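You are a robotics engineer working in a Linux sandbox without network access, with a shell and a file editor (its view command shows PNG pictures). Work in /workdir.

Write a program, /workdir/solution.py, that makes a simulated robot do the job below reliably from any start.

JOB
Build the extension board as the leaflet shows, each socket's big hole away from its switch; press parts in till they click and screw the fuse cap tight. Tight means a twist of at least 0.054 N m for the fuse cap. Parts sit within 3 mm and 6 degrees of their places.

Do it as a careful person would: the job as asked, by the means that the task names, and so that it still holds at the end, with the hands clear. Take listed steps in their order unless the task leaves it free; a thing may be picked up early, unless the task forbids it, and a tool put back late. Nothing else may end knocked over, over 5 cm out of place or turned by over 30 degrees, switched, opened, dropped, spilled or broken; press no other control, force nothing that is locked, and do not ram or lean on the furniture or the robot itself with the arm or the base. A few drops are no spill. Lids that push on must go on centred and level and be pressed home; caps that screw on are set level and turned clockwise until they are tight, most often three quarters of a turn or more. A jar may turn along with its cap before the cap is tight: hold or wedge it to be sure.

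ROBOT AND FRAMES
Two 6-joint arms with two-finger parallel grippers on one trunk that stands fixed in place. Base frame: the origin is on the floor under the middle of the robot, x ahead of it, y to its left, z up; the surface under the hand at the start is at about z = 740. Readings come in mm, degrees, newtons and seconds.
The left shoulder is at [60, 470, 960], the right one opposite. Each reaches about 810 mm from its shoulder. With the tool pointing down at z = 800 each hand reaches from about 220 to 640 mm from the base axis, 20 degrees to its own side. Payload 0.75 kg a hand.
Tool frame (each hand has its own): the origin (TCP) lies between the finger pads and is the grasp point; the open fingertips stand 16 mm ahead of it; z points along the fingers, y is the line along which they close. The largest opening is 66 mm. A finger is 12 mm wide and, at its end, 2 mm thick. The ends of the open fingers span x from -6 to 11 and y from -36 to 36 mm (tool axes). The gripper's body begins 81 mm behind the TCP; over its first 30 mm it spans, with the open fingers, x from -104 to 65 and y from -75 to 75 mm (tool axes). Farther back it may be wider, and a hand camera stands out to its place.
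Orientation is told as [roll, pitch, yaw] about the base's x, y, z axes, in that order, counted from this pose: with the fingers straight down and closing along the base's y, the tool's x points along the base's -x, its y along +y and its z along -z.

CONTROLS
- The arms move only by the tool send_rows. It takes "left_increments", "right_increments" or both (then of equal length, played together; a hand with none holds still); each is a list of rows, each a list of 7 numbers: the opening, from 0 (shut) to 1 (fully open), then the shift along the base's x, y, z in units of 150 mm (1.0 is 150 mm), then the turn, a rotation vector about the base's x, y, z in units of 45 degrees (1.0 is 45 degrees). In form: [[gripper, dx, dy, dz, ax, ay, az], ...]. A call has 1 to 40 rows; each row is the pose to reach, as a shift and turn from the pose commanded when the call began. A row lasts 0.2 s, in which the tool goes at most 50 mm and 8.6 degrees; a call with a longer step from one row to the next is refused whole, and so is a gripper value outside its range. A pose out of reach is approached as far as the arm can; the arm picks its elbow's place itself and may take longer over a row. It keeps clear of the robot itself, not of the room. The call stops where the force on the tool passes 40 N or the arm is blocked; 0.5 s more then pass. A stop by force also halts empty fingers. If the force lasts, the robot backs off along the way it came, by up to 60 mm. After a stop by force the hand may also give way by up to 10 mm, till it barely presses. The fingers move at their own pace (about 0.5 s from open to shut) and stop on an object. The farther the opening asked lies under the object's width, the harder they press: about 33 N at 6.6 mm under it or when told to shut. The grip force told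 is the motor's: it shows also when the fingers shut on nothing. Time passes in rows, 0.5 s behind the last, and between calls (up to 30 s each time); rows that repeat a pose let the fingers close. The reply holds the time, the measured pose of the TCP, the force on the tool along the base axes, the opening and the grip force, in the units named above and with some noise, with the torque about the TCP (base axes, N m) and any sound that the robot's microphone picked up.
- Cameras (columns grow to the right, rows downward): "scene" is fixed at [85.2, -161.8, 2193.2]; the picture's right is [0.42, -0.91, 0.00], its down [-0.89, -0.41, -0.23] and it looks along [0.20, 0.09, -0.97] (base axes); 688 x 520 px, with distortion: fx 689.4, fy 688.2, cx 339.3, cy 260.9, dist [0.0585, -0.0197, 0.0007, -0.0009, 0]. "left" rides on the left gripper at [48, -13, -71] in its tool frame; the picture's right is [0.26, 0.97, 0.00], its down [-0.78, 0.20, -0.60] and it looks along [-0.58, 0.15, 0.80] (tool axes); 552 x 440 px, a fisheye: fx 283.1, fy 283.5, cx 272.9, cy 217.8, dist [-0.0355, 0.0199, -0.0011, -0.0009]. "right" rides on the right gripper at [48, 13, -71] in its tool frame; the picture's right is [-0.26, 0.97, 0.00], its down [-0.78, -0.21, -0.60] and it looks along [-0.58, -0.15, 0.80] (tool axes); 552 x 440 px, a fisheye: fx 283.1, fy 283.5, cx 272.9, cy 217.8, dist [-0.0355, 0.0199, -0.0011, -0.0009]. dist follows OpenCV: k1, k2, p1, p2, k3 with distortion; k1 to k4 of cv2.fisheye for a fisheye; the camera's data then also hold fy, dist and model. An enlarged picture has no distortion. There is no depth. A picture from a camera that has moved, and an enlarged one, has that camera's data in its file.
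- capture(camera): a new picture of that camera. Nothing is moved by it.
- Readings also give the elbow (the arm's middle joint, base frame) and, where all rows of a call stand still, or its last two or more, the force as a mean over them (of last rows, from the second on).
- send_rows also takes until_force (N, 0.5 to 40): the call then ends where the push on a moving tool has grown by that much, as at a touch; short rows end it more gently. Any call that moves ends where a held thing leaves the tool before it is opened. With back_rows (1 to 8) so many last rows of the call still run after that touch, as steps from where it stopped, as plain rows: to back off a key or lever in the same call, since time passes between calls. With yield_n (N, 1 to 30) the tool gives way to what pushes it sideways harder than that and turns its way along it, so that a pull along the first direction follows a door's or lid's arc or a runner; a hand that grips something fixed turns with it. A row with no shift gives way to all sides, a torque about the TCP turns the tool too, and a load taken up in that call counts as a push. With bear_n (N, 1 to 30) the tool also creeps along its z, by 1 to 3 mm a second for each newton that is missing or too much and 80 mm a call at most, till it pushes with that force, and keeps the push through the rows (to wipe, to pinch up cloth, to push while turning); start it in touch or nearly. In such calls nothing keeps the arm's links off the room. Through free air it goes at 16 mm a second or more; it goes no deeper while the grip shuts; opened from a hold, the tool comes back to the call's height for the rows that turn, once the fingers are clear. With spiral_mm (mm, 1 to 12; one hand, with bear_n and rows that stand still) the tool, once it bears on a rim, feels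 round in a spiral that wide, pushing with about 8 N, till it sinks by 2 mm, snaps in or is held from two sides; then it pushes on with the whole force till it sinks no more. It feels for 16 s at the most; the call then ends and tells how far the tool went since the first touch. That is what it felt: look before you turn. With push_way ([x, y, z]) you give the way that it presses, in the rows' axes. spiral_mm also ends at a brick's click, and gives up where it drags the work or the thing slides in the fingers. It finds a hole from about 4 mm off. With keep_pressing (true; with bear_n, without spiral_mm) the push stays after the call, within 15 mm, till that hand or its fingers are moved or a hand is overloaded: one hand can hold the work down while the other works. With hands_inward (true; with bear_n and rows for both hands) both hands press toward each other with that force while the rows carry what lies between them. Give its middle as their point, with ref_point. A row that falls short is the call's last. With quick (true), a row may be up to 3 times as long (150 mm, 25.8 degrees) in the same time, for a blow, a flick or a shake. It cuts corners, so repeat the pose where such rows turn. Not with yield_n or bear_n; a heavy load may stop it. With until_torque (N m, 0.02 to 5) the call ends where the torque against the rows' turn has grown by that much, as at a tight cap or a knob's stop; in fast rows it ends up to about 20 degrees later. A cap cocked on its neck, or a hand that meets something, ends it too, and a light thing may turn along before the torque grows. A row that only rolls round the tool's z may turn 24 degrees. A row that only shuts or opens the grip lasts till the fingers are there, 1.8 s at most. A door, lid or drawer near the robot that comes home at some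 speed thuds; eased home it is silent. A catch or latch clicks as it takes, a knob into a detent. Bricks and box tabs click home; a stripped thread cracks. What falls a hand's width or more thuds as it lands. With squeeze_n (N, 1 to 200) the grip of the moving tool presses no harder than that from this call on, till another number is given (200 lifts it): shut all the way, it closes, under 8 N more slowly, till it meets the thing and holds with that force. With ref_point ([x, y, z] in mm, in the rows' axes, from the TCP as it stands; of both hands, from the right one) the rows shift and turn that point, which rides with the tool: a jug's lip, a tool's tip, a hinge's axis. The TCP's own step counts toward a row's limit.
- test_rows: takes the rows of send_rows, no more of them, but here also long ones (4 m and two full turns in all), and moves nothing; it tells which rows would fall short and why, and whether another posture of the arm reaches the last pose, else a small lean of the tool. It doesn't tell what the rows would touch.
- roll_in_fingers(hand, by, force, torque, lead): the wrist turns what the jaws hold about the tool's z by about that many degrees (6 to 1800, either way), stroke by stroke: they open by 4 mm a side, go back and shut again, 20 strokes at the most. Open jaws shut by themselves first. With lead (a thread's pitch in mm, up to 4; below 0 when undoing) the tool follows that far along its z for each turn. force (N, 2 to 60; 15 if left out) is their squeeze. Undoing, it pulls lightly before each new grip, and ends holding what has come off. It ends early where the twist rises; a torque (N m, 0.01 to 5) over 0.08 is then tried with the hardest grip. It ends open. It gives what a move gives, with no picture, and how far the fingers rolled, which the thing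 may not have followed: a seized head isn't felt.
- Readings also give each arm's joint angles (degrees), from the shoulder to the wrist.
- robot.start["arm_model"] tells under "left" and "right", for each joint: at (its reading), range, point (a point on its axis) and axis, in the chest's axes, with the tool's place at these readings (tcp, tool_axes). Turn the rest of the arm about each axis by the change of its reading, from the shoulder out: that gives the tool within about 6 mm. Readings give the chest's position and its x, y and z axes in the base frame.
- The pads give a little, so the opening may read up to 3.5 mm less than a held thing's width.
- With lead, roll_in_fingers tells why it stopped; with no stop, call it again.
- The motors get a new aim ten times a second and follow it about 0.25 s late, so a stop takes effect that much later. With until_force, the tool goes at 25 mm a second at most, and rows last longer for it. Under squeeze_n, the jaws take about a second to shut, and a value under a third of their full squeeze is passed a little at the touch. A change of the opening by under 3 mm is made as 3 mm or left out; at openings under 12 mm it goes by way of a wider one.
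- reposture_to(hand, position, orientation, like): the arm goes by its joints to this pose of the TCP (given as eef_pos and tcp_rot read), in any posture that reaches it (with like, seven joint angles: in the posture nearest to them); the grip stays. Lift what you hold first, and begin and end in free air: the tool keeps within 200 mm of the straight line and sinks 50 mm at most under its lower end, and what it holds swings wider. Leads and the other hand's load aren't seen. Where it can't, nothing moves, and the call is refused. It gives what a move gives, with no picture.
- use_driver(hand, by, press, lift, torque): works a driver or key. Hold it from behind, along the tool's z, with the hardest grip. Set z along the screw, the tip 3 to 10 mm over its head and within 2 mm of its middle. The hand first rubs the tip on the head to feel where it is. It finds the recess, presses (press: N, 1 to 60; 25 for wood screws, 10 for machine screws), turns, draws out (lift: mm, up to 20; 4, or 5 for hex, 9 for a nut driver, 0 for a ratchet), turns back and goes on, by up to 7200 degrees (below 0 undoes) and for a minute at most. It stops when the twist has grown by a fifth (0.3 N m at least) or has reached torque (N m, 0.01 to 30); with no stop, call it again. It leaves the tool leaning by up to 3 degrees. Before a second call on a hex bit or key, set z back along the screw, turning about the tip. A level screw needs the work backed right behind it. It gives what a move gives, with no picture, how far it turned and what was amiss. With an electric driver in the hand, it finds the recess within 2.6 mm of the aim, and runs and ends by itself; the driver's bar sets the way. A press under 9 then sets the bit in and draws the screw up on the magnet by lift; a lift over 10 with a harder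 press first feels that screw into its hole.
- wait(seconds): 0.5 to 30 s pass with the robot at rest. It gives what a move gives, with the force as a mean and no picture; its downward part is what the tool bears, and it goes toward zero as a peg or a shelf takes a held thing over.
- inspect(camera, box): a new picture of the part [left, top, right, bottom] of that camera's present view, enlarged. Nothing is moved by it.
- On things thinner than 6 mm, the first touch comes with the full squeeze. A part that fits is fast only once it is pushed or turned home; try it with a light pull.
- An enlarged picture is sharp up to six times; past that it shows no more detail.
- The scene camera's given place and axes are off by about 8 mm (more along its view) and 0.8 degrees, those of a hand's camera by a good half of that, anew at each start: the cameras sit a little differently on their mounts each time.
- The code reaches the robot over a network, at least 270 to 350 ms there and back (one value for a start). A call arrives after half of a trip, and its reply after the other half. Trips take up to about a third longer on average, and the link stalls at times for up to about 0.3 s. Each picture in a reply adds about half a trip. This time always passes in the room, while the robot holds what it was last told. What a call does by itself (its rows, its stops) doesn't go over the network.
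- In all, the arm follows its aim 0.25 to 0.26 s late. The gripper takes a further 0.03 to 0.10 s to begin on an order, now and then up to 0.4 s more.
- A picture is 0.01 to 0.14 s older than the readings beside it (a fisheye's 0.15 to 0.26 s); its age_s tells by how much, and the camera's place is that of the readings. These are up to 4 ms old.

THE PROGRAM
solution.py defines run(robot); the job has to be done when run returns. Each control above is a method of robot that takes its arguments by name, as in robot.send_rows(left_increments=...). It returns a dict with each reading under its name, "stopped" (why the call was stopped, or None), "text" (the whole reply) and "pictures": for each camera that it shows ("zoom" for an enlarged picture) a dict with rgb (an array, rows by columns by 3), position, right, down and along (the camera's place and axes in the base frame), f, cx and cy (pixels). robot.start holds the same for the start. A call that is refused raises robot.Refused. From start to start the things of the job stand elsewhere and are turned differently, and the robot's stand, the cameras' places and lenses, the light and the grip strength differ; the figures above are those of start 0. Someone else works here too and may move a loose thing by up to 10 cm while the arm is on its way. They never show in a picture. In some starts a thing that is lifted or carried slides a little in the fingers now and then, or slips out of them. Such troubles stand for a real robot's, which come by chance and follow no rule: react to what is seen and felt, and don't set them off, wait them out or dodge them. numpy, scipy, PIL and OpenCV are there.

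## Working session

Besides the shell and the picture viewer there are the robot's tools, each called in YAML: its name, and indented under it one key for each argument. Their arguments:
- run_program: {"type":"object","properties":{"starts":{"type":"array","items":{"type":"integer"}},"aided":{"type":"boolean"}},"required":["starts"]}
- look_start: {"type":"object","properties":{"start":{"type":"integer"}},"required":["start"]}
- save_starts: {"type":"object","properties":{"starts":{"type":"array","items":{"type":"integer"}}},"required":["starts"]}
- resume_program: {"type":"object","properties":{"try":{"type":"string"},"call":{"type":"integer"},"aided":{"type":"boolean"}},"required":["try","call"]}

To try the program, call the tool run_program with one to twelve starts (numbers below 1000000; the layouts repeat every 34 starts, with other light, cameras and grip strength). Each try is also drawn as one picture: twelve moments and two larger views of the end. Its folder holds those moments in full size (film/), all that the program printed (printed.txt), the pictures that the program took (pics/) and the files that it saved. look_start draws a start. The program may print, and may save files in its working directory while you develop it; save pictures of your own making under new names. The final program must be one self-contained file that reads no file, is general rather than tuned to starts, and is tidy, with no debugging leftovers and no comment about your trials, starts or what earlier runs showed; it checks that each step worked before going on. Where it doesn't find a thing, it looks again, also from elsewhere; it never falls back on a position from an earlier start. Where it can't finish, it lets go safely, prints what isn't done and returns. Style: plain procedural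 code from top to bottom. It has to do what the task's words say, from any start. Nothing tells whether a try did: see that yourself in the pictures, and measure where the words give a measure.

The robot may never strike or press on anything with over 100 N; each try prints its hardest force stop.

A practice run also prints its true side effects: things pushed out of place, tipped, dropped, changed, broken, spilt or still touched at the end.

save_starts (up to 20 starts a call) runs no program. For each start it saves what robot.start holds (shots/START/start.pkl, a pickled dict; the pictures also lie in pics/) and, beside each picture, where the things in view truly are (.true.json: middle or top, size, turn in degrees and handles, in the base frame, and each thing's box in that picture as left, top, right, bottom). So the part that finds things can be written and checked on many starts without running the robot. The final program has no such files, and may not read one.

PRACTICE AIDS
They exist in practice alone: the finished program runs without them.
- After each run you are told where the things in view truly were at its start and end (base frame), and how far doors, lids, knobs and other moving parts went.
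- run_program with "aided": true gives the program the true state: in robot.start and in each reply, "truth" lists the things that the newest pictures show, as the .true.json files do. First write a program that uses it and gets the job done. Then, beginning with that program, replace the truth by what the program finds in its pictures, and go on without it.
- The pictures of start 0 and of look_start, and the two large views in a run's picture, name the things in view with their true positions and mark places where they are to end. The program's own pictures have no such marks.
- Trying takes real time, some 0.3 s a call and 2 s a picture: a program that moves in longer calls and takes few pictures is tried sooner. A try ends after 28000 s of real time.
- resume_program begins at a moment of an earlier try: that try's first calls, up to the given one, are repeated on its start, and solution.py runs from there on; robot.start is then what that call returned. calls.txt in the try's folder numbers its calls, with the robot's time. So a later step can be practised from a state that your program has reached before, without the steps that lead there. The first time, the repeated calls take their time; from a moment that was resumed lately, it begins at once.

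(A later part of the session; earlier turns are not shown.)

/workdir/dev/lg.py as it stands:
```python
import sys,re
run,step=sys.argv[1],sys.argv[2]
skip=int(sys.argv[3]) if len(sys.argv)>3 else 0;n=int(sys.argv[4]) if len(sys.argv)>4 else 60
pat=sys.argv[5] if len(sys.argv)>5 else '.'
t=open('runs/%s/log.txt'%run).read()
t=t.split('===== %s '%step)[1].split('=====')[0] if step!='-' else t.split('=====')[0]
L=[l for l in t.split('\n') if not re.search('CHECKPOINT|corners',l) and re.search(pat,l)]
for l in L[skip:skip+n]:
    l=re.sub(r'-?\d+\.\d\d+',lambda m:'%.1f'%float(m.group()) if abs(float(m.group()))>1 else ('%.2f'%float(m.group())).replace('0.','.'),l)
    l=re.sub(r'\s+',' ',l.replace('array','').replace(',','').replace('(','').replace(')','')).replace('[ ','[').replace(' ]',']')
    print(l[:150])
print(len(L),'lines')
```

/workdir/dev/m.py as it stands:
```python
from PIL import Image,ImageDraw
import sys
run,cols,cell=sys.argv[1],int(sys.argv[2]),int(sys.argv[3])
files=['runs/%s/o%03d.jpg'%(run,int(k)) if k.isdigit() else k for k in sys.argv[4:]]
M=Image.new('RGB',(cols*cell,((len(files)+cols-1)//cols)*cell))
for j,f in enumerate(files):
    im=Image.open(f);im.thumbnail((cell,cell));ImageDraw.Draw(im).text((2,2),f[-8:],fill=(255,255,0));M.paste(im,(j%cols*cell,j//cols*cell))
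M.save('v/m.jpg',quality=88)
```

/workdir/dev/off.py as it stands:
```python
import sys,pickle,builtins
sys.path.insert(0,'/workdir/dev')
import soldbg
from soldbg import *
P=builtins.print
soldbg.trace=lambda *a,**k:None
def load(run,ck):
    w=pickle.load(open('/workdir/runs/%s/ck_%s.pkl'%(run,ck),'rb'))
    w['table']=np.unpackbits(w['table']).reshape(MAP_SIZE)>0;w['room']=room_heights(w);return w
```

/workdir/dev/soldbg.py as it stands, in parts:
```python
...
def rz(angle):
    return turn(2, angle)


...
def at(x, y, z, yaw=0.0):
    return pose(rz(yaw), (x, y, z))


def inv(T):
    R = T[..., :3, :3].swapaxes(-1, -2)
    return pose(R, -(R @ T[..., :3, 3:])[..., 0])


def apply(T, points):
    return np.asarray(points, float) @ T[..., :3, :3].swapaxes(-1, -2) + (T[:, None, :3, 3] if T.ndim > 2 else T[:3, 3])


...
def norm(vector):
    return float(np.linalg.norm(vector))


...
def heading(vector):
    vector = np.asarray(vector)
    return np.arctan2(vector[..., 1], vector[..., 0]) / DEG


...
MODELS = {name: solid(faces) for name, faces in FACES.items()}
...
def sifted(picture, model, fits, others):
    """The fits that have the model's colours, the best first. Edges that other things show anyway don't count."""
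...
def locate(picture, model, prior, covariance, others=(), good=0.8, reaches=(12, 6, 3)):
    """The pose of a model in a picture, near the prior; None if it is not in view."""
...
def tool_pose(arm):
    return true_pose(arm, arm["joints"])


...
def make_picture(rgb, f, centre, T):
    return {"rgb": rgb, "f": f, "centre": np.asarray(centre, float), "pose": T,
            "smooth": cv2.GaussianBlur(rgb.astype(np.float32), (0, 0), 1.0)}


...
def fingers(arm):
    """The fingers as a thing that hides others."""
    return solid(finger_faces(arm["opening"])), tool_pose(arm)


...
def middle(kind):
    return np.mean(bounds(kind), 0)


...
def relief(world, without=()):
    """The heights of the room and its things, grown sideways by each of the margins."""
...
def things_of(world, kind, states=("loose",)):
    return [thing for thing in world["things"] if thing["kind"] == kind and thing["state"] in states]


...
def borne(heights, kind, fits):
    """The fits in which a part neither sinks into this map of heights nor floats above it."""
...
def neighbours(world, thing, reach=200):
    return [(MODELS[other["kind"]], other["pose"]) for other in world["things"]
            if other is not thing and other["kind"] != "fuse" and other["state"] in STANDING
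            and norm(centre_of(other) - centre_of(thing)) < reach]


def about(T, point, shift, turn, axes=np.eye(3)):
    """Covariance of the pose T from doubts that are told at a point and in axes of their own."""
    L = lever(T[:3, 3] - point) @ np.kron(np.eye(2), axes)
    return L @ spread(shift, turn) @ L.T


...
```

```bash
cd /workdir && python3 dev/m.py 077_start85 4 400 46 48 49 50 51 56 61 71 79 80 81 82; python3 dev/lg.py 077_start85 0 0 130 '.' | cut -c1-150; python3 dev/lg.py 077_start85 1 10 22 '.' | cut -c1-150
```

```text
live rail 
[84] plan live rail left True 3.0 7.7 18 [280.4 502.0 740.] [465.9 172.8 746.] tilts [10 10] 
[86] look live rail .93 [-2.6 .88 -.13 -.48 0.3 .28] #26
[88] at grasp [1. .46 .58 .16 -0.3 .21] [1.2 0. 4.3] 
[89] shut 6.6 7.7 [.79 .45 .39 .17 -0.2 0.2] [1.2 -0.3 5.2] 
[91] in hand live rail [.66 .84 .75] [-1. -.42 .59 0.9 .06 .21] #27
[91] aside [0 -80 40] 2.6 
[93] in hand live rail [.63 .78 .71] [-.83 -.06 .29 .19 .01 .23] #28
[93] board .75 [-1.0 .01 -0.7 .08 -.09 .11] #29
[97] above [-1 1] [-5.2 -2.0 -4.5 -22.8 -2.3 -.13] 
[99] dipped [-5.3 -1.7 4.0 -22.7 -2.3 -.05] [1.5 -0.5 1.1] 
[100] stage [.99 -1.6 5.3 -22.6 -2.3 -.48] [10.2 -8.7 -3.7] 
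[101] stage [3.4 -2.0 5.2 -22.6 -.16 -.23] [-7.6 2.9 1.6] 
[102] stage [3.8 2.6 5.5 -22.8 .29 -.76] [-11.6 3.9 3.3] 
[103] stage [4.5 5.1 6.5 -11.3 .09 -.87] [6.8 -4.8 -3.5] 
[104] stage [4.6 6.6 5.9 .24 .02 -.82] [5.3 -4.9 -2.1] 
[105] stage [3.2 6.6 6.1 .63 -.03 -.63] [0.5 0.5 -0.5] 
[110] in hand live rail [.59 .81 .72] [-.89 .04 1. -.37 .28 0.7] #30
[110] board .58 [5.0 -4.5 .56 .18 .12 -.83] #31
[110] in? 0.2 [-7.7 .76 .01 1.3 -.03 .01] 
[115] lifted .72 .55 #32
[115] aside [0 -80 40] 2.6 
[117] in hand live rail [.73 .78 0.7] [-.85 -.08 .46 -.18 -.14 .44] #33
[117] board .78 [-.12 8.5 .15 -.04 -.08 .18] #34
[121] above [1 1] [-4.0 -1.9 -4.5 -22.7 2.2 .04] 
[123] dipped [-4.5 -2.9 3.9 -23.3 2.0 -.11] [-8.7 5.8 3.5] 
[124] stage [2.3 -2.2 3.6 -23.5 2.1 .08] [-7.4 7. 2.4] 
[125] stage [4.2 -1.2 4.2 -23.1 -.43 .16] [11.7 -4.6 -4.4] 
[126] stage [5.4 2.2 3.0 -23.5 -.41 .31] [-5.7 4.4 3.5] 
[127] stage [6.4 5.0 4.4 -11.8 -.54 .51] [9. -6.4 -4.6] 
[128] stage [6.5 5.8 6.2 -0.1 -.29 .56] [7.4 -3.9 -3.9] 
[129] stage [3.2 1.4 6.1 .05 -0.3 .03] [7.2 -6.6 -3.4] 
[134] in hand live rail [.75 0.8 .72] [-.46 -.61 -.34 1.6 .43 -0.3] #35
[134] board .75 [1.2 -2.1 .22 -.19 .18 .03] #36
[134] in? 3.3 [.24 -.32 2.2 -1.8 .54 .49] 
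[134] TRIES live rail 2 
[136] press 12 [.97 -.43 1.4 .22 -.19 .03] [-3.8 0. 17.4] 
[142] board .86 [1.3 -1.3 -.16 -.21 -.04 .18] #37
[142] seat live rail [.83 .79] [[.38 -.05 1.1 1.3 -.09 .02] [0.2 -2.1 3.4 2.6 1.6 1.6]] #38
[142] 
40 lines
[166] aside [-80 80 10] 2.6 
[169] in hand neutral rail [.46 .66 .63] [.84 .07 2.0 -.02 1.8 .11] #43
[169] board 0.8 [-.65 .67 0. .05 -.22 -.13] #44
[173] above [-1 1] [-4.2 -2.7 -4.8 -23.0 -2.1 .09] 
[176] dipped [-5.3 -2.6 4.9 -23.0 -2.3 .04] [0.6 -1.2 1.7] 
[177] stage [.55 -3.6 6.8 -22.9 -2.7 0.4] [-4.9 7. 1.9] 
[178] stage [1.7 -3.3 6.2 -22.6 -.23 .42] [5.1 -5. -2.7] 
[179] stage [2.3 -2.1 5. -23.0 .07 0.6] [7.7 -4.9 -3.1] 
[180] stage [8.3 4.0 3.8 -11.8 .23 -.58] [-3.7 5.4 2.7] 
[181] stage [8.2 5.4 3.9 -.01 .47 -.77] [-5.6 6.2 3.6] 
[182] stage [4.5 1.5 3.7 .01 .44 .03] [2.8 -4.3 -1.7] 
[187] in hand neutral rail [.66 .59 0.6] [.84 .07 2.0 -.02 1.8 .11] #45
[187] board .61 [-2.7 -2.2 -.08 .25 -.05 -.19] #46
[187] in? 3.8 [-1.3 -1.3 2.6 .05 .69 .33] 
[187] TRIES neutral rail 1 
[189] press 12 [.66 .44 2.2 -.72 .36 .48] [-0.1 1.1 21.4] 
[195] board .78 [1.1 -.95 .28 -.16 .22 .03] #47
[195] seat neutral rail [.53 .61] [[-.66 .11 5.1 .15 2.3 -.12] [-2.0 .05 4.7 2.1 1.6 .66]] #48
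Setback: the neutral rail lies outside its place.
[207] look neutral rail .89 [-.05 -0.2 1.4 2.0 1.2 .31] #49
[207] plan neutral rail left True 1.0 7.7 18 [496.9 169.8 752.7] [497.1 170.6 746.2] tilts [1 0] 
[209] look neutral rail 0.9 [1.9 51.9 -3.2 -1.1 -1.8 -.13] #50
150 lines
```

View /workdir/v/m.jpg

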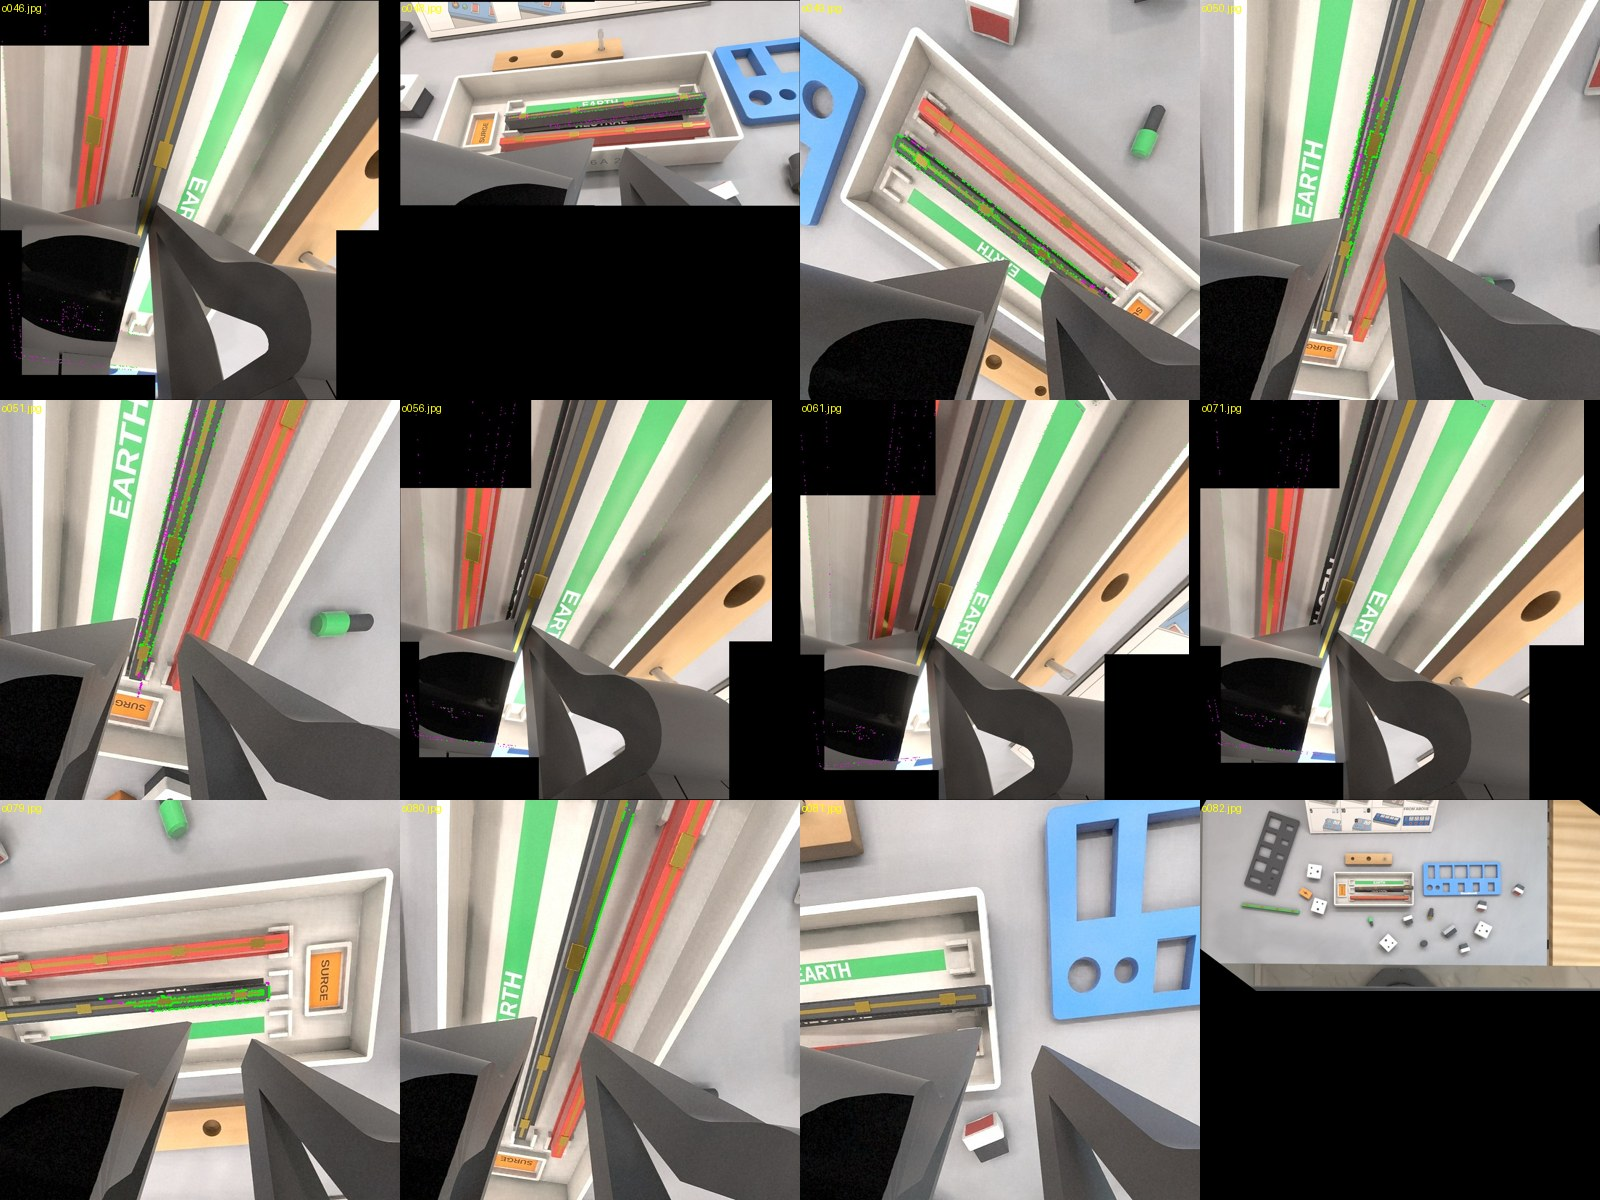

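```bash
cd /workdir && cat src/20*
```

```text
# ---------------------------------------------------------------- drawing and fitting models

def project(picture, points):
    """Pixels and depths of points in the base frame."""
    X = apply(inv(picture["pose"]), points)
    depth = np.maximum(X[..., 2], 1e-3)
    return picture["f"] * X[..., :2] / depth[..., None] + picture["centre"], X[..., 2]


def clip_near(ring):
    """The part of a polygon (camera frame) that lies in front of the camera."""
    ahead = ring[:, 2] > NEAR
    if ahead.all() or not ahead.any():
        return ring[ahead]
    kept = []
    for a, b in zip(ring, np.roll(ring, -1, 0)):
        if a[2] > NEAR:
            kept.append(a)
        if (a[2] > NEAR) != (b[2] > NEAR):
            kept.append(a + (b - a) * (NEAR - a[2]) / (b[2] - a[2]))
    return np.array(kept)


def draw(picture, things, window):
    """Draws (model, pose) pairs: the inverse depth and the face number of each pixel.

    Also gives the colour, the thing and the surface of each face; face 0 is the background.
    """
    x0, y0, x1, y1 = window
    f, centre = picture["f"], picture["centre"] - (x0, y0)
    size = np.array([x1 - x0, y1 - y0])
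    nearness = np.zeros(size[::-1], np.float32)
    faces = np.zeros(size[::-1], np.int32)
    ray_x, ray_y = ((np.arange(size[k], dtype=np.float32) - np.float32(centre[k])) / np.float32(f)
                    for k in (0, 1))
    colours, owners, surfaces = [COLOURS["shaded table"][None]], [[-1]], [[-1]]
    first = 1
    for number, (model, T) in enumerate(things):
        M = inv(picture["pose"]) @ T
        X = apply(M, model["points"])
        normals = model["normals"] @ M[:3, :3].T
        starts = model["starts"]
        offsets = np.sum(normals * X[starts], 1)
        pixels = f * X[:, :2] / np.maximum(X[:, 2:], NEAR) + centre
        low, high = np.minimum.reduceat(pixels, starts), np.maximum.reduceat(pixels, starts)
        cut = np.minimum.reduceat(X[:, 2], starts) <= NEAR
        shown = (offsets < -0.02) & (np.maximum.reduceat(X[:, 2], starts) > NEAR)
        shown &= cut | ((high > 0).all(1) & (low < size).all(1))
        for k in np.flatnonzero(shown):
            if cut[k]:
                rings = [clip_near(X[ring]) for ring in model["rings"][k]]
                rings = [f * ring[:, :2] / ring[:, 2:] + centre for ring in rings if len(ring)]
                low[k], high[k] = rings[0].min(0), rings[0].max(0)
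            else:
                rings = [pixels[ring] for ring in model["rings"][k]]
            left, top = max(int(low[k, 0]), 0), max(int(low[k, 1]), 0)
            right, bottom = min(int(high[k, 0]) + 2, size[0]), min(int(high[k, 1]) + 2, size[1])
            if right <= left or bottom <= top:
                continue
            mask = np.zeros((bottom - top, right - left), np.uint8)
            cv2.fillPoly(mask, [np.rint((ring - (left, top)) * 16).astype(np.int32) for ring in rings],
                         1, shift=4)
            a, b, c = (normals[k] / offsets[k]).astype(np.float32)
            plane = (a * ray_x[left:right] + c) + (b * ray_y[top:bottom, None])
            np.minimum(plane, np.float32(1 / max(X[model["rings"][k][0], 2].min(), NEAR)), out=plane)
            front = mask.view(bool) & (plane > nearness[top:bottom, left:right])
            np.copyto(nearness[top:bottom, left:right], plane, where=front)
            np.copyto(faces[top:bottom, left:right], first + k, where=front)
        light = 0.47 + 0.53 * np.maximum(model["normals"] @ T[2, :3], -0.3)
        colours.append(model["colours"] * light[:, None])
        owners.append(np.full(len(starts), number))
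        surfaces.append(model["surfaces"] + first)
        first += len(starts)
    return nearness, faces, np.vstack(colours), np.concatenate(owners), np.concatenate(surfaces)


def model_edges(picture, model, T, others=(), margin=0, count=500):
    """Points on the edges of a model that the picture should show, given what hides them.

    Gives the points (model frame), the edges' normals in the picture and the colours on the
    side that each normal points away from and toward.
    """
    height, width = picture["rgb"].shape[:2]
    pixels, depth = project(picture, apply(T, model["points"]))
    low, high = np.array([-margin, -margin]), np.array([width + margin, height + margin])
    if depth.min() > NEAR:
        low, high = np.maximum(low, pixels.min(0) - 8), np.minimum(high, pixels.max(0) + 8)
    if (high - low < 12).any() or depth.max() < NEAR:
        return None
    window = (*low.astype(int), *high.astype(int))
    nearness, faces, colours, owners, surfaces = draw(picture, [(model, T), *others], window)
    surface = surfaces[faces]
    border = np.zeros(surface.shape, bool)
    border[:, :-1] = surface[:, 1:] != surface[:, :-1]
    across = np.zeros(surface.shape, bool)
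    across[:-1] = surface[1:] != surface[:-1]
    border |= across
    border[:5], border[-5:], border[:, :5], border[:, -5:] = False, False, False, False
    v, u = np.nonzero(border)
    v2, u2 = v + across[v, u], u + ~across[v, u]
    second = nearness[v2, u2] > nearness[v, u]
    v, v2, u, u2 = (np.where(second, b, a) for a, b in ((v, v2), (v2, v), (u, u2), (u2, u)))
    own = np.flatnonzero(owners[faces[v, u]] == 0)
    rng = np.random.default_rng(0)
    own = rng.permutation(own)[:4 * count]
    if len(own) < 10:
        return None
    v, u, v2, u2 = v[own], u[own], v2[own], u2[own]
    dy, dx = (grid.ravel() for grid in np.mgrid[-4:5, -4:5])
    weights = np.exp(-(dx ** 2 + dy ** 2) / 10.0)
    patch = surface[v[:, None] + dy.clip(-3, 3), u[:, None] + dx.clip(-3, 3)]
    inner, outer = patch == surface[v, u][:, None], patch == surface[v2, u2][:, None]
    normals = ((outer * 1.0 - inner) * weights) @ np.c_[dx, dy]
    length = np.linalg.norm(normals, axis=1)
    normals /= length[:, None] + 1e-9
    sides = []
    for way in (-2, 2):
        sides.append(faces[np.rint(v + way * normals[:, 1]).astype(int),
                           np.rint(u + way * normals[:, 0]).astype(int)])
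    inside, outside = colours[sides[0]], colours[sides[1]]
    contrast = np.linalg.norm(outside - inside, axis=1) / np.linalg.norm(outside + inside + 30, axis=1)
    shiny = np.isin(sides, np.flatnonzero(model["shiny"]) + 1).any(0)
    keep = np.flatnonzero((length > 12) & ((contrast > 0.07) | shiny))
    if len(keep) < 10:
        return None
    direction = (heading(normals[keep]) // 20 % 9).astype(int)
    keep = keep[np.argsort(rng.random(len(keep)) * np.bincount(direction)[direction] ** 0.6)[:count]]
    rays = np.c_[(np.c_[u, v] + window[:2] - picture["centre"]) / picture["f"], np.ones(len(u))]
    points = apply(inv(T) @ picture["pose"], rays[keep] / nearness[v, u][keep, None])
    return {"points": points, "normals": normals[keep], "inside": inside[keep], "outside": outside[keep],
            "faint": contrast[keep] < 0.2, "shiny": shiny[keep]}


def sample(image, pixels):
    pixels = pixels.astype(np.float32)
    return cv2.remap(image, pixels[..., 0], pixels[..., 1], cv2.INTER_LINEAR,
                     borderMode=cv2.BORDER_REPLICATE)


def edge_strength(before, after, edges):
    """How much a step in colour is like the expected one, from 0 to 1.

    Light can reverse a faint step, and shiny metal can show any colour.
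    """
    expected = (edges["outside"] - edges["inside"]) @ OPPONENT
    expected /= np.linalg.norm(expected, axis=1, keepdims=True) + 1e-9
    step = (after - before) @ OPPONENT
    along = np.einsum("nkc,nc->nk", step, expected.astype(np.float32))
    along = np.maximum(along, along * np.float32(-0.6 * edges["faint"][:, None]))
    size = np.linalg.norm(step, axis=2) + 1e-3
    along[edges["shiny"]] = size[edges["shiny"]]
    relative = along * (along / size) ** 2 / ((before + after).mean(2) + 40)
    return relative / (relative + 0.06), along


def find_edges(picture, edges, pixels, reach):
    """The best matching edge along each normal: its offset in pixels and its strength."""
    steps = np.arange(-reach - 2, reach + 3)
    profile = sample(picture["smooth"], pixels[:, None] + edges["normals"][:, None] * steps[:, None])
    strength, slope = edge_strength(profile[:, :-2], profile[:, 2:], edges)
    peak = (slope[:, 1:-1] >= slope[:, :-2]) & (slope[:, 1:-1] > slope[:, 2:])
    merit = strength[:, 1:-1] * peak * np.exp(-0.7 * (steps[2:-2] / reach) ** 2)
    best = merit.argmax(1)
    rows = np.arange(len(best))
    a, b, c = (slope[rows, best + k] for k in range(3))
    offset = best - reach + 0.5 * (a - c) / np.minimum(a - 2 * b + c, -1e-6)
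    height, width = picture["rgb"].shape[:2]
    seen = ((pixels > 3) & (pixels < (width - 4, height - 4))).all(1) & (profile.sum(2).min(1) > 1)
    found = seen & (merit[rows, best] > 0.1)
    return np.where(found, offset, 99.0), np.where(found, strength[rows, best + 1], 0.0), seen


def pixel_motion(picture, T, points):
    """Pixels of model points, and how they move with a twist of the model."""
    arms = points @ T[:3, :3].T
    pixels, depth = project(picture, arms + T[:3, 3])
    axes = picture["pose"][:3, :3].T
    slopes = (pixels - picture["centre"]) / picture["f"]
    by_shift = (axes[:2] - slopes[:, :, None] * axes[2]) * (picture["f"] / depth)[:, None, None]
    return pixels, np.concatenate([by_shift, np.cross(arms[:, None], by_shift) * DEG], 2)


def refine(picture, model, T, prior, covariance, others=(), reaches=(12, 6, 3)):
    """Moves a model onto its edges in the picture; the prior holds what they leave open.

    A seventh unknown lets the model swell by a tenth of a mm, so that a small part's size says
    little about its distance.
    """
    stiffness = np.linalg.inv(block_diag(covariance, 0.1 ** 2))
    for reach in reaches:
        edges = model_edges(picture, model, T, others)
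        if edges is None:
            return None
        for cutoff in np.geomspace(reach + 1, reach / 2 + 0.5, 5):
            pixels, motion = pixel_motion(picture, T, edges["points"])
            offset, strength, seen = find_edges(picture, edges, pixels, reach)
            J = np.einsum("nk,nkj->nj", edges["normals"], motion)
            zoom, outward = np.linalg.norm(J[:, :3], axis=1), pixels - pixels.mean(0)
            J = np.c_[J, np.sum(edges["normals"] * outward, 1) * zoom / np.sqrt(outward.var(0).sum())]
            weight = strength * np.maximum(1 - (offset / cutoff) ** 2, 0) ** 2
            weight *= min(1, 60 / len(weight)) / ((0.2 * reach) ** 2 + (0.1 * zoom) ** 2)
            information = J.T @ (J * weight[:, None]) + stiffness
            pull = J.T @ (weight * offset) + stiffness[:, :6] @ twist_to(T, prior)
            T = nudged(T, np.linalg.solve(information, pull)[:6])
    return {**judge(picture, edges, T), "covariance": np.linalg.inv(information)[:6, :6]}


def judge(picture, edges, T):
    """Scores a pose by the share of the model's edges that the picture shows right there."""
    pixels, depth = project(picture, apply(T, edges["points"]))
    offset, strength, seen = find_edges(picture, edges, pixels, 3)
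    matched = (np.abs(offset) < np.hypot(1.4, 0.18 * picture["f"] / depth)) * np.minimum(strength / 0.35, 1)
    return {"pose": T, "score": matched.sum() / max(seen.sum(), 10), "edges": edges, "matched": matched, "seen": seen}


def colour_share(picture, model, T, others):
    """The share of the model's outline that the picture fills with about its lightness and its hue."""
    seen = picture["smooth"][::4, ::4]
    small = {"f": picture["f"] / 4, "centre": picture["centre"] / 4, "pose": picture["pose"]}
    _, faces, colours, owners, _ = draw(small, [(model, T), *others], (0, 0, *seen.shape[1::-1]))
    own = (owners[faces] == 0) & seen.any(2)
    error = np.log((seen[own] + 15) / (colours[faces[own]] + 15))
    light = error.mean(1, keepdims=True)
    return np.sum((np.abs(light[:, 0]) < 0.8) & (np.linalg.norm(error - light, axis=1) < 0.5)) / max(own.sum(), 1)


def sifted(picture, model, fits, others):
    """The fits that have the model's colours, the best first. Edges that other things show anyway don't count."""
    _, faces, colours, _, _ = draw(picture, others, (0, 0, *picture["rgb"].shape[1::-1]))
    known, kept = colours[faces].astype(np.float32), []
    for fit in filter(None, fits):
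        pixels, depth = project(picture, apply(fit["pose"], fit["edges"]["points"]))
        side = fit["edges"]["normals"] * (2.5 * picture["f"] / depth)[:, None]
        before, after = (sample(known, (pixels + way * side)[:, None]) for way in (-1, 1))
        new = fit["seen"] & (edge_strength(before, after, fit["edges"])[0][:, 0] < 0.4)
        score = min(fit["score"], 0.1 + fit["matched"][new].sum() / max(new.sum(), 20))
        share = colour_share(picture, model, fit["pose"], others)
        ends = fit["seen"] & (np.abs(fit["edges"]["points"][:, 0]) > 95)
        whole = (fit["matched"][ends].sum() + 10) / (ends.sum() + 10)
        kept += [{**fit, "score": score, "merit": score * share * np.sqrt(whole)}] if share > 0.5 else []
    return sorted(kept, key=lambda fit: -fit["merit"])


def rough_poses(picture, model, prior, covariance, others=(), count=3):
    """Tries many poses out of the prior's spread and gives the few that match best."""
    edges = model_edges(picture, model, prior, others, margin=40, count=120)
    if edges is None:
        return []
    pixels, motion = pixel_motion(picture, prior, edges["points"])
    J = np.einsum("nk,nkj->nj", edges["normals"], motion)
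    root = np.linalg.cholesky(covariance)
    _, sizes, axes = np.linalg.svd(J @ root / np.sqrt(len(J)), full_matrices=False)
    basis = root @ axes.T
    rng = np.random.default_rng(0)
    blur = float(np.clip(np.prod(np.maximum(sizes[:3], 3)) ** (1 / 3) / 2.5, 2.5, 12))
    tries = rng.normal(size=(2000, 6)) * np.where(sizes > blur, 1.25, 0.5)
    height, width = picture["rgb"].shape[:2]
    for _ in range(3):
        moved = pixels[:, None] + np.einsum("nkj,hj->nhk", motion @ basis, tries)
        side = edges["normals"][:, None] * blur
        strength = edge_strength(sample(picture["smooth"], moved - side),
                                 sample(picture["smooth"], moved + side), edges)[0]
        seen = ((moved > 0) & (moved < (width, height))).all(2)
        merit = np.where(seen, strength, 0.2).mean(0) - 0.003 * (tries ** 2).sum(1)
        ranked = tries[np.argsort(-merit)]
        best = []
        while len(best) < 6 and len(ranked):
            best.append(ranked[0])
            ranked = ranked[np.linalg.norm((ranked - ranked[0]) * sizes, axis=1) > 1.5 * blur]
        jitter = rng.normal(size=(600, 6)) * np.minimum(0.7 * blur / (sizes + 1e-6), 0.7)
        jitter[:len(best)] = 0
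        tries = np.resize(best, (600, 6)) + jitter
        blur = max(0.55 * blur, 2.0)
    return [nudged(prior, basis @ z) for z in best[:count]]


def locate(picture, model, prior, covariance, others=(), good=0.8, reaches=(12, 6, 3)):
    """The pose of a model in a picture, near the prior; None if it is not in view."""
    fits = []
    for T in rough_poses(picture, model, prior, covariance, others):
        fit = refine(picture, model, T, prior, covariance, others, reaches)
        if fit:
            fits.append(fit)
            if fit["score"] > good:
                break
    return max(fits, key=lambda fit: fit["score"], default=None)
```

```bash
cd /workdir && cat src/40* src/45*
```

```text
# ---------------------------------------------------------------- pictures

def make_picture(rgb, f, centre, T):
    return {"rgb": rgb, "f": f, "centre": np.asarray(centre, float), "pose": T,
            "smooth": cv2.GaussianBlur(rgb.astype(np.float32), (0, 0), 1.0)}


def enlarge(world, camera, lens, points, largest):
    """Enlarged pictures that hold these points (camera frame), each of so many pixels' width at most."""
    points = points[points[:, 2] > NEAR]
    if not len(points):
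        return []
    slopes = points[:, :2] / points[:, 2:]
    radius = np.linalg.norm(slopes, axis=1, keepdims=True) + 1e-9
    if camera == "scene":
        slopes = slopes * (1 + lens["dist"][0] * np.minimum(radius, 1) ** 2)
    else:
        slopes = slopes * np.arctan(radius) / radius
    pixels = slopes * lens["f"] + (lens["cx"], lens["cy"])
    size = np.array(lens["rgb"].shape[1::-1])
    low, high = np.maximum(pixels.min(0), 0), np.minimum(pixels.max(0), size)
    if (high - low < 12).any():
        return []
    xs, ys = (np.linspace(a, b - 12, int((b - a) / largest) + 2).astype(int).tolist() for a, b in zip(low, high))
    zooms = [world["robot"].inspect(camera=camera, box=[x0, y0, x1 + 12, y1 + 12])["pictures"]["zoom"]
             for x0, x1 in zip(xs, xs[1:]) for y0, y1 in zip(ys, ys[1:])]
    return [make_picture(zoom["rgb"], zoom["f"], (zoom["cx"] - 0.5, zoom["cy"] - 0.5), given_pose(zoom))
            for zoom in zooms]


def lens_matrix(picture):
    (cx, cy), f = picture["centre"], picture["f"]
    return np.array([[f, 0, cx], [0, f, cy], [0, 0, 1]]) @ picture["pose"][:3, :3].T


def joined(pictures, view, size):
    """Pictures that were taken from one place, as another view from there of this width and height."""
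    total, weight = np.zeros((*size[::-1], 3), np.float32), np.zeros(size[::-1], np.float32)
    for picture in pictures:
        H = lens_matrix(view) @ np.linalg.inv(lens_matrix(picture))
        inner = np.pad(np.ones(np.array(picture["rgb"].shape[:2]) - 4, np.uint8), 2)
        share = cv2.warpPerspective(cv2.distanceTransform(inner, cv2.DIST_L1, 3) ** 2, H, size.tolist())
        total += cv2.warpPerspective(picture["rgb"], H, size.tolist()) * share[..., None]
        weight += share
    view = make_picture((total / (weight[..., None] + 1e-6)).astype(np.uint8), view["f"], view["centre"], view["pose"])
    return {**view, "covered": weight > 0.5}


def panorama(pictures):
    """Joins enlarged parts of one camera's view."""
    slopes = np.vstack([([(0, 0), picture["rgb"].shape[1::-1]] - picture["centre"]) / picture["f"]
                        for picture in pictures])
    slopes = np.clip(slopes, -1.7, 1.7)
    f = min(max(picture["f"] for picture in pictures), 1150 / np.ptp(slopes, axis=0).max())
    view = {"f": f, "centre": -slopes.min(0) * f, "pose": pictures[-1]["pose"]}
    return joined(pictures, view, (np.ptp(slopes, axis=0) * f).astype(int))


def hand_picture(world, arm, points, largest=330):
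    pictures = enlarge(world, arm["hand"], arm["lens"], apply(inv(tool_pose(arm) @ arm["camera"]), points), largest)
    if not pictures:
        raise Setback(f"the {arm['hand']} camera doesn't look at the work")
    picture = panorama(pictures) if len(pictures) > 1 else pictures[0]
    read, given = forward(arm["hand"], arm["joints"]), shifted(picture["pose"], -arm["camera shift"])
    creep = (given - read @ arm["camera"])[:3, 3]
    arm["joints"] = backward(arm["hand"], shifted(read, creep))
    picture["mounted"] = inv(forward(arm["hand"], arm["joints"])) @ given
    picture["pose"] = tool_pose(arm) @ arm["lens error"] @ picture["mounted"]
    return picture


def fingers(arm):
    """The fingers as a thing that hides others."""
    return solid(finger_faces(arm["opening"])), tool_pose(arm)


def surroundings(kind, T, margin):
    low, high = bounds(kind)
    return apply(T, box_corners(low - margin, high + margin))


def box_corners(low, high):
    return np.array([(x, y, z) for x in (low[0], high[0]) for y in (low[1], high[1]) for z in (low[2], high[2])])


def top_view(pictures, low, high):
    """Joins pictures that were taken from one place into a view straight down, a pixel to a mm of table."""
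    eye = pictures[0]["pose"][:3, 3]
    view = {"f": eye[2] - TABLE, "centre": (np.array(high) - eye[:2])[::-1],
            "pose": pose(np.array([[0, -1, 0], [-1, 0, 0], [0, 0, -1.0]]), eye)}
    return joined(pictures, view, np.subtract(high, low).astype(int)[::-1])


WORK_LOW, WORK_HIGH = (150, -580), (810, 800)


def scene_tiles(world):
    lens, tiles = world["robot"].start["pictures"]["scene"], []
    xs, ys = np.linspace(WORK_LOW[0], WORK_HIGH[0], 3), np.linspace(WORK_LOW[1], WORK_HIGH[1], 5)
    for x0, x1 in zip(xs, xs[1:]):
        for y0, y1 in zip(ys, ys[1:]):
            corners = box_corners((x0 - 10, y0 - 10, TABLE), (x1 + 10, y1 + 10, TABLE))
            tiles += enlarge(world, "scene", lens, apply(inv(given_pose(lens)), corners), 1000)
    return tiles


# ---------------------------------------------------------------- finding things on the table

COUNTS = {kind: 4 if kind in ("socket", "switch") else 1 for kind in MODELS}
LEAFLET_WIDTH = 430
STANDING = ("loose", "seated")
ROUND = ("holder", "lamp", "fuse", "cap")
PLATES = ("frame", "cover")
LONG = (*RAIL_PLACES, *PLATES)
# How each kind can rest: (tilt, turn about its own axis before the tilt), the usual way first.
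RESTS = {kind: [(0, 0)] for kind in MODELS} | {kind: [(0, 0), (100.3, 90), (180, 0)] for kind in RAIL_PLACES} | {
    "switch": [(82.9, 0), (0, 0), (81.1, 90), (180, 0)],
    "charger": [(82.9, 0), (0, 0), (81.1, 90), (180, 0)],
    "socket": [(0, 0), (180, 0), (76, 0), (76, 180), (81.1, 90), (81.1, -90)],
    "surge guard": [(0, 0), (90, 0), (90, 90)],
    "holder": [(90, 0), (0, 0)],
    "lamp": [(90, 0), (0, 0), (180, 0)],
    "fuse": [(90, 0)],
    "cap": [(0, 0), (90, 0), (180, 0)]}


def bounds(kind):
    points = MODELS[kind]["points"]
    return points.min(0), points.max(0)


def middle(kind):
    return np.mean(bounds(kind), 0)


def body_points(kind, spacing):
    """Points all through the box that holds a part."""
    lines = (np.linspace(a, b, int((b - a) / spacing) + 2) for a, b in zip(*bounds(kind)))
    return np.array(list(itertools.product(*lines)))


def resting(kind, rest):
    """The pose of a part that rests on z = 0, with its middle over the origin."""
    R = ry(rest[0]) @ rz(rest[1])
    lowest = 0 if kind == "frame" else (MODELS[kind]["points"] @ R[2]).min()
    return pose(R, (*-(R @ middle(kind))[:2], -lowest))


def centre_of(thing):
    return apply(thing["pose"], middle(thing["kind"]))


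def tint(rgb):
    """How colours differ from the bare table's, in brightness and in hue."""
    return (np.sqrt(rgb / COLOURS["table"]) - 1).astype(np.float32) @ OPPONENT


def sharpened(contrast):
    """Weakens what has soft edges, as shadows have."""
    return contrast - 0.7 * cv2.GaussianBlur(contrast, (0, 0), 3, borderType=cv2.BORDER_CONSTANT)


def table_spot(view, pixel):
    eye = view["pose"][:3, 3]
    return eye[:2] - (pixel - view["centre"])[..., ::-1] * (eye[2] - TABLE) / view["f"]


def add_contrast(view):
    """Takes the light and the table's own colour out of a top view, and marks the table's top in it."""
    size = view["rgb"].shape[1::-1]
    small = cv2.resize(view["smooth"], None, fx=1 / 6, fy=1 / 6, interpolation=cv2.INTER_AREA) + 1
    covered = cv2.resize(view["covered"] * 1.0, small.shape[1::-1], interpolation=cv2.INTER_AREA) > 0.99
    table = np.median(small[covered], 0) if covered.any() else COLOURS["table"]
    covered &= np.linalg.norm(tint(small / table * COLOURS["table"])[..., 1:], axis=2) < 0.1
    for tolerance in (0.3, 0.15, 0.1, 0.07):
        bare = (covered & (np.linalg.norm(tint(small / table * COLOURS["table"]), axis=2) < tolerance))[..., None]
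        table = ((cv2.GaussianBlur(small * bare, (0, 0), 8) + 1e-3 * table)
                 / (cv2.GaussianBlur(np.float32(bare), (0, 0), 8)[..., None] + 1e-3))
    top = cv2.findNonZero(cv2.morphologyEx(np.uint8(bare), cv2.MORPH_OPEN, np.ones((5, 5))))
    view["on table"] = np.zeros(size[::-1], np.uint8)
    if top is not None:
        cv2.fillConvexPoly(view["on table"], cv2.convexHull(top) * 6 + 3, 1)
    view["contrast"] = tint(view["smooth"] / cv2.resize(table, size) * COLOURS["table"]) * view["covered"][..., None]
    return view


def template(view, model, T, border):
    """A part's expected contrast, the pixels that count (it and a border), and their window."""
    pixels = project(view, apply(T, model["points"]))[0]
    window = (*(pixels.min(0) - border - 1).astype(int), *(pixels.max(0) + border + 2).astype(int))
    _, faces, colours, _, _ = draw(view, [(model, T)], window)
    mask = cv2.dilate(np.float32(faces > 0), cv2.getStructuringElement(cv2.MORPH_ELLIPSE, (2 * border + 1,) * 2))
    return cv2.GaussianBlur(tint(colours)[faces], (0, 0), 0.8) * mask[..., None], mask, window


def crop(image, window):
    x0, y0, x1, y1 = window
    return cv2.warpAffine(image, np.float32([[1, 0, -x0], [0, 1, -y0]]), (int(x1 - x0), int(y1 - y0)),
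                          flags=cv2.INTER_NEAREST)


def likeness(view, model, T):
    """1 where the view shows just this part in this pose, 0 where it shows bare table."""
    expected, mask, window = template(view, model, T, 3)
    seen = crop(view["contrast"], window) * mask[..., None]
    expected *= np.maximum(crop(np.float32(view["covered"]), window), 0.5)[..., None]
    return 2 * np.sum(seen * expected) / (np.sum(seen ** 2) + np.sum(expected ** 2))


def candidates(view, model, rest, yaws):
    """Poses at which templates of a part in this resting pose match the view, the best first."""
    size = np.ptp(model["points"], axis=0)
    scale = 4 if size[1] > 100 else 3 if size[0] > 100 else 2
    contrast = sharpened(cv2.resize(view["contrast"], None, fx=1 / scale, fy=1 / scale, interpolation=cv2.INTER_AREA))
    coarse = {"f": view["f"] / scale, "centre": (view["centre"] + 0.5) / scale - 0.5, "pose": view["pose"]}
    energy = (contrast ** 2).sum(2)
    allowed = cv2.resize(cv2.erode(view["on table"], np.ones((13, 13))), energy.shape[::-1],
                         interpolation=cv2.INTER_NEAREST)
    cell = int(coarse["f"] * min(8 / size[2], 0.5))
    found = []
    for v in range(0, energy.shape[0], cell):
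        for u in range(0, energy.shape[1], cell):
            shape = np.array(energy[v:v + cell, u:u + cell].shape[::-1])
            if (energy * allowed)[max(v - 8, 0):v + cell + 8, max(u - 8, 0):u + cell + 8].max() < 0.05:
                continue
            spot = table_spot(coarse, (u, v) + shape // 2)
            scores = []
            for yaw in yaws:
                expected, mask, window = template(coarse, model, at(*spot, TABLE, yaw) @ rest, 2)
                expected = sharpened(expected) * mask[..., None]
                window = window + np.r_[-(shape // 2), shape - 1 - shape // 2]
                cross = cv2.matchTemplate(crop(contrast, window), expected, cv2.TM_CCORR)
                power = cv2.matchTemplate(crop(energy, window), mask, cv2.TM_CCORR)
                scores.append(2 * cross / (power + np.sum(expected ** 2)))
            best = np.max(scores, 0) * allowed[v:v + cell, u:u + cell]
            for row, column in np.argwhere((best > 0.3) & (best == cv2.dilate(best, np.ones((9, 9))))):
                spot = table_spot(coarse, np.array([u + column, v + row]))
                yaw = yaws[np.argmax([score[row, column] for score in scores])]
                found.append((best[row, column], at(*spot, TABLE, yaw) @ rest))
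    return [T for _, T in sorted(found, key=lambda match: -match[0])]


def lookalikes(kind, T):
    """This pose and those that look much like it."""
    if kind == "socket":
        return list(T @ pose(rz(np.arange(0, 360, 45))))
    if kind == "block":
        return list(T @ pose(rz([0, 180])))
    if kind in ("charger", "switch") and abs(T[2, 2]) < 0.7:
        pivot = pose(p=apply(T, (0, 0, 8 if kind == "charger" else 22)))
        return [T, pivot @ pose(rz(180)) @ inv(pivot) @ T]
    return [T]


def matches(view, kind, model, rest, count):
    """The best few places of a part in a view, fitted to the edges there: (merit, pose) for each."""
    size = np.ptp(model["points"], axis=0)
    yaws = np.arange(0, 180 if kind in (*RAIL_PLACES, "surge guard") and rest[0] % 180 == 0 else 360,
                     360 if kind in ROUND and rest[0] % 180 == 0 else 15 if size[0] < 100 else 3 if size[1] < 20 else 6)
    tried = []
    for T in candidates(view, model, resting(kind, rest), yaws):
        if len(tried) < count and all(norm((T - other)[:3, 3]) > size[0] / 5 + 4 for other in tried):
            tried.append(T)
    fits = [refine(view, model, T, T, spread((5, 5, 2), (1, 1, 8)), reaches=(6, 3, 2))
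            for rough in tried for T in lookalikes(kind, rough)]
    if size[0] > 100:
        fits += [locate(view, model, T, spread((3, 3, 1), (0.6, 0.6, 2)), reaches=(3, 2)) for T in tried]
    return [((likeness(view, model, fit["pose"]) + fit["score"]) / 2, fit["pose"]) for fit in fits if fit]


def settled(kind, T, eye):
    """The nearest pose in which a part rests on the table, along the line of sight."""
    rest = min((resting(kind, rest) for rest in RESTS[kind]), key=lambda rest: rest_error(kind, rest, T))
    centre, height = apply(T, middle(kind)), TABLE + apply(rest, middle(kind))[2]
    centre = eye + (centre - eye) * (height - eye[2]) / (centre[2] - eye[2])
    if kind in ROUND:
        yaw = heading(T[:3, 2]) if abs(rest[2, 2]) < 0.5 else 0
    else:
        yaw = heading((T[:3, :3] @ rest[:3, :3].T)[:, 0])
    return at(*centre[:2], TABLE, yaw) @ rest


def rest_error(kind, rest, T):
    return abs(rest[2, 2] - T[2, 2]) if kind in ROUND else norm(rest[2, :3] - T[2, :3])


def cover_up(view, outline):
    """Blanks what is explained already, so that no other part is found in it."""
    hull = cv2.convexHull(np.rint(outline).astype(np.int32))
    cv2.fillConvexPoly(view["contrast"], hull, (0, 0, 0))
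    cv2.polylines(view["contrast"], [hull], True, (0, 0, 0), 3)


def silhouette(view, thing):
    return project(view, apply(thing["pose"], MODELS[thing["kind"]]["points"]))[0]


def find_leaflet(view):
    """The middle of the leaflet's foot, with x pointing behind it: the nearest long edge with light behind."""
    light = cv2.blur(view["contrast"][..., 0], (5, 1))
    edge = np.float32(np.roll(light, 2, 0) - np.roll(light, -2, 0) > 0.06)
    lines = []
    for yaw in np.arange(-20, 20, 0.5):
        x, y = np.mgrid[540:820, -500:800]
        spots = apply(at(0, 0, TABLE, yaw), np.stack([x, y, 0 * x], -1))
        cover = cv2.blur(cv2.remap(edge, project(view, spots)[0].astype(np.float32), None, cv2.INTER_NEAREST),
                         (LEAFLET_WIDTH, 1), borderType=cv2.BORDER_CONSTANT)
        lines += [(cover[k].max(), at(0, 0, TABLE, yaw) @ at(x[k, 0], y[0, cover[k].argmax()], 0))
                  for k in np.argsort(-cover.max(1))[:12]]
    best = max(cover for cover, _ in lines)
    if best < 0.5:
        raise Setback("the leaflet isn't to be seen")
    return min((foot for cover, foot in lines if cover > 0.92 * best), key=lambda foot: foot[0, 3])


def fence_off(world, view):
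    """Nothing is looked for at the robot's stand or the wall, nor on or behind the leaflet, which shows all parts."""
    side = LEAFLET_WIDTH / 2
    leaflet = apply(world["leaflet"], [(x, y, z) for x, z in ((5, 0), (400, 0), (75, 140)) for y in (-side, side)])
    wall = box_corners((0, world["wall"] - 20, TABLE), (1000, world["wall"] + 500, TABLE))
    for outline in (leaflet, wall, box_corners((0, -700, TABLE), (190, 900, TABLE))):
        cv2.fillConvexPoly(view["on table"], cv2.convexHull(np.rint(project(view, outline)[0]).astype(np.int32)), 0)


def find_things(view, wanted, rests=1):
    """Finds up to so many of each kind, in so many ways of resting. Large kinds could hide small ones."""
    found = []
    for kinds in (["shell"], ["cover", "frame", "block"], [*RAIL_PLACES, "socket"],
                  ["surge guard", "switch", "holder", "charger", "lamp", "cap"], ["fuse"]):
        ranked = [(merit, T, kind, likeness(view, MODELS[kind], T))
                  for kind in kinds if wanted.get(kind) for rest in RESTS[kind][:rests]
                  for merit, T in matches(view, kind, MODELS[kind], rest, wanted[kind] + 11 + 60 // len(wanted) ** 2)]
        for merit, T, kind, whole in sorted(ranked, key=lambda match: -match[0]):
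            lacking = sum(thing["kind"] == kind for thing in found) < wanted[kind]
            if lacking and merit > (0.55 if kind == "shell" else 0.6) and likeness(view, MODELS[kind], T) > whole - 0.1:
                found.append({"kind": kind, "pose": settled(kind, T, view["pose"][:3, 3]), "state": "loose",
                              "doubted": merit < 0.8, "merit": merit})
                cover_up(view, silhouette(view, found[-1]))
    return found
```

```bash
cd /workdir && ls -t dev | head -40 | tr '\n' ' '; du -sh runs; df -h . | tail -1; ls runs | tr '\n' ' ' | cut -c1-600; cat > dev/t3.py <<'EOF'
from off import *
def pic(run,n):
    Q=pickle.load(open('/workdir/runs/%s/p%03d.pkl'%(run,n),'rb'))
    rgb=cv2.imdecode(Q['jpg'],1)
    return {**Q,**make_picture(rgb,Q['f'],Q['centre'],Q['pose'])}
if __name__=='__main__':
  w=load('077_start85','done0')
  for n in (49,50,51,79,80):
    Q=pic('077_start85',n);w['things']=Q['things'];w['board']=Q['things'][0]
    arm=next(a for a in Q['arms'].values() if norm((tool_pose(a)-Q['pose'])[:3,3])<120)
    thing=things_of(w,'neutral rail',('loose','gone'))[0];T=thing['pose'];kind='neutral rail'
    others=[fingers(arm),*neighbours(w,thing)]
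    P(n,'prior in board',apply(inv(w['board']['pose']),T[:3,3]).round(1),Q['rgb'].shape)
    for x in (-104,-52,0,52,104):
        g=T@at(x,0,0)
        f=locate(Q,MODELS[kind],g,about(g,apply(g,middle(kind)),(6,6,4),(7,1.8,1.8),rz(heading(g[:3,0]))),others)
        if not f: continue
        s=sifted(Q,MODELS[kind],[f],others)
        P('  ',x,apply(inv(w['board']['pose']),f['pose'][:3,3]).round(1),'score %.2f'%f['score'],len(f['matched']),f['seen'].sum(),s and (round(s[0]['score'],2),round(s[0]['merit'],2)),len(borne(relief(w,[thing])[0],kind,[f])))
EOF
cd dev; python3 t3.py
```

```text
t2.py z.py t1.py off.py soldbg.py cov2.py which.py r_ck.py cov_tip.py calls.py t_cap5.py t_cap4.py t_cap3.py t_cap2.py t_x.py t_seat.py t_round.py t_look.py t_share.py m.py r_rail.py t_disc.py t_hand.py t_roll.py r_res.py t_col.py t_cap.py strip.py t_up3.py t_up2.py t_upside.py t_alias.py dropper.py r_drop.py r_peck.py t71.py t70.py r_under.py dbg.py dbg_moves.py 32G	runs
/dev/vda        252G   34G   48G  42% /
003_start0 004_start0 004_start1 005_start0 006_start0 007_start0 007_start13 007_start2 007_start27 007_start30 007_start6 008_start0 008_start1 009_start0 010_start0 010_start17 011_start1 011_start11 011_start14 011_start24 011_start25 011_start31 011_start32 011_start4 011_start8 011_start9 012_start0 013_start0 014_start0 015_start0 016_start0 017_start0 018_start0 019_start0 020_start0 021_start0 022_start0 023_start0 024_start0 025_start0 026_start0 027_start0 028_start0 029_start0 030_start0 031_start0 032_start0 033_start0 034_start0 035_start0 036_start0 037_start0 038_start0 039_sta
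49 prior in board [20.7 -0.1 11.1] (552, 552, 3)
   -104 [123.4   0.6  17. ] score 0.56 500 500 [] 1
   -52 [72.5 -0.  14.5] score 0.65 500 500 (np.float64(0.63), np.float64(0.26)) 1
   0 [21.   0.  12.2] score 0.87 500 500 (np.float64(0.87), np.float64(0.66)) 1
   52 [-30.5  -0.2  10.4] score 0.89 500 500 (np.float64(0.89), np.float64(0.69)) 1
   104 [-80.7  -0.5  13. ] score 0.86 500 500 (np.float64(0.86), np.float64(0.6)) 1
50 prior in board [20.9 -0.2 12.4] (552, 552, 3)
   -104 [121.5   1.2  17.6] score 0.66 500 500 (np.float64(0.66), np.float64(0.3)) 1
   -52 [72.7  1.  11. ] score 0.78 500 500 (np.float64(0.78), np.float64(0.52)) 1
   0 [18.6  1.1 11.3] score 0.90 500 500 (np.float64(0.9), np.float64(0.59)) 1
   52 [-31.5   1.    9.8] score 0.84 500 500 (np.float64(0.82), np.float64(0.53)) 1
   104 [-84.9   1.    9. ] score 0.69 453 453 (np.float64(0.52), np.float64(0.22)) 1
51 prior in board [-31.1   0.9   9.3] (552, 552, 3)
   -104 [72.6  0.9 10.8] score 0.77 500 500 (np.float64(0.77), np.float64(0.51)) 1
   -52 [20.9  0.9 10.8] score 0.81 500 500 (np.float64(0.81), np.float64(0.45)) 1
   0 [-31.8   0.6   8. ] score 0.76 500 500 (np.float64(0.76), np.float64(0.51)) 1
   52 [-83.6   0.6   7.6] score 0.78 500 500 (np.float64(0.78), np.float64(0.58)) 1
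   104 [-136.6    1.     5. ] score 0.53 500 500 (np.float64(0.53), np.float64(0.23)) 1
79 prior in board [-20.4   2.    8.1] (552, 552, 3)
   -104 [85.1  2.4 11.5] score 0.81 315 315 (np.float64(0.81), np.float64(0.49)) 1
   -52 [33.6  3.   9. ] score 0.88 500 500 (np.float64(0.88), np.float64(0.64)) 1
   0 [-18.2   3.1  10.7] score 0.60 500 500 (np.float64(0.6), np.float64(0.28)) 1
   52 [-70.5   3.1  10.3] score 0.51 500 500 [] 1
   104 [-124.2    2.4    5.8] score 0.40 500 500 [] 1
80 prior in board [33.6  3.   8.4] (552, 552, 3)
   -104 [135.2   0.7  23.8] score 0.64 500 500 (np.float64(0.64), np.float64(0.39)) 1
   -52 [84.4  2.  23.7] score 0.71 500 482 (np.float64(0.71), np.float64(0.44)) 1
   0 [31.3  2.6 17.1] score 0.59 500 495 (np.float64(0.59), np.float64(0.44)) 1
   52 [-18.9   3.3  14.8] score 0.71 500 500 (np.float64(0.71), np.float64(0.43)) 1
   104 [-75.9   0.2   9. ] score 0.52 500 500 (np.float64(0.5), np.float64(0.19)) 1
```

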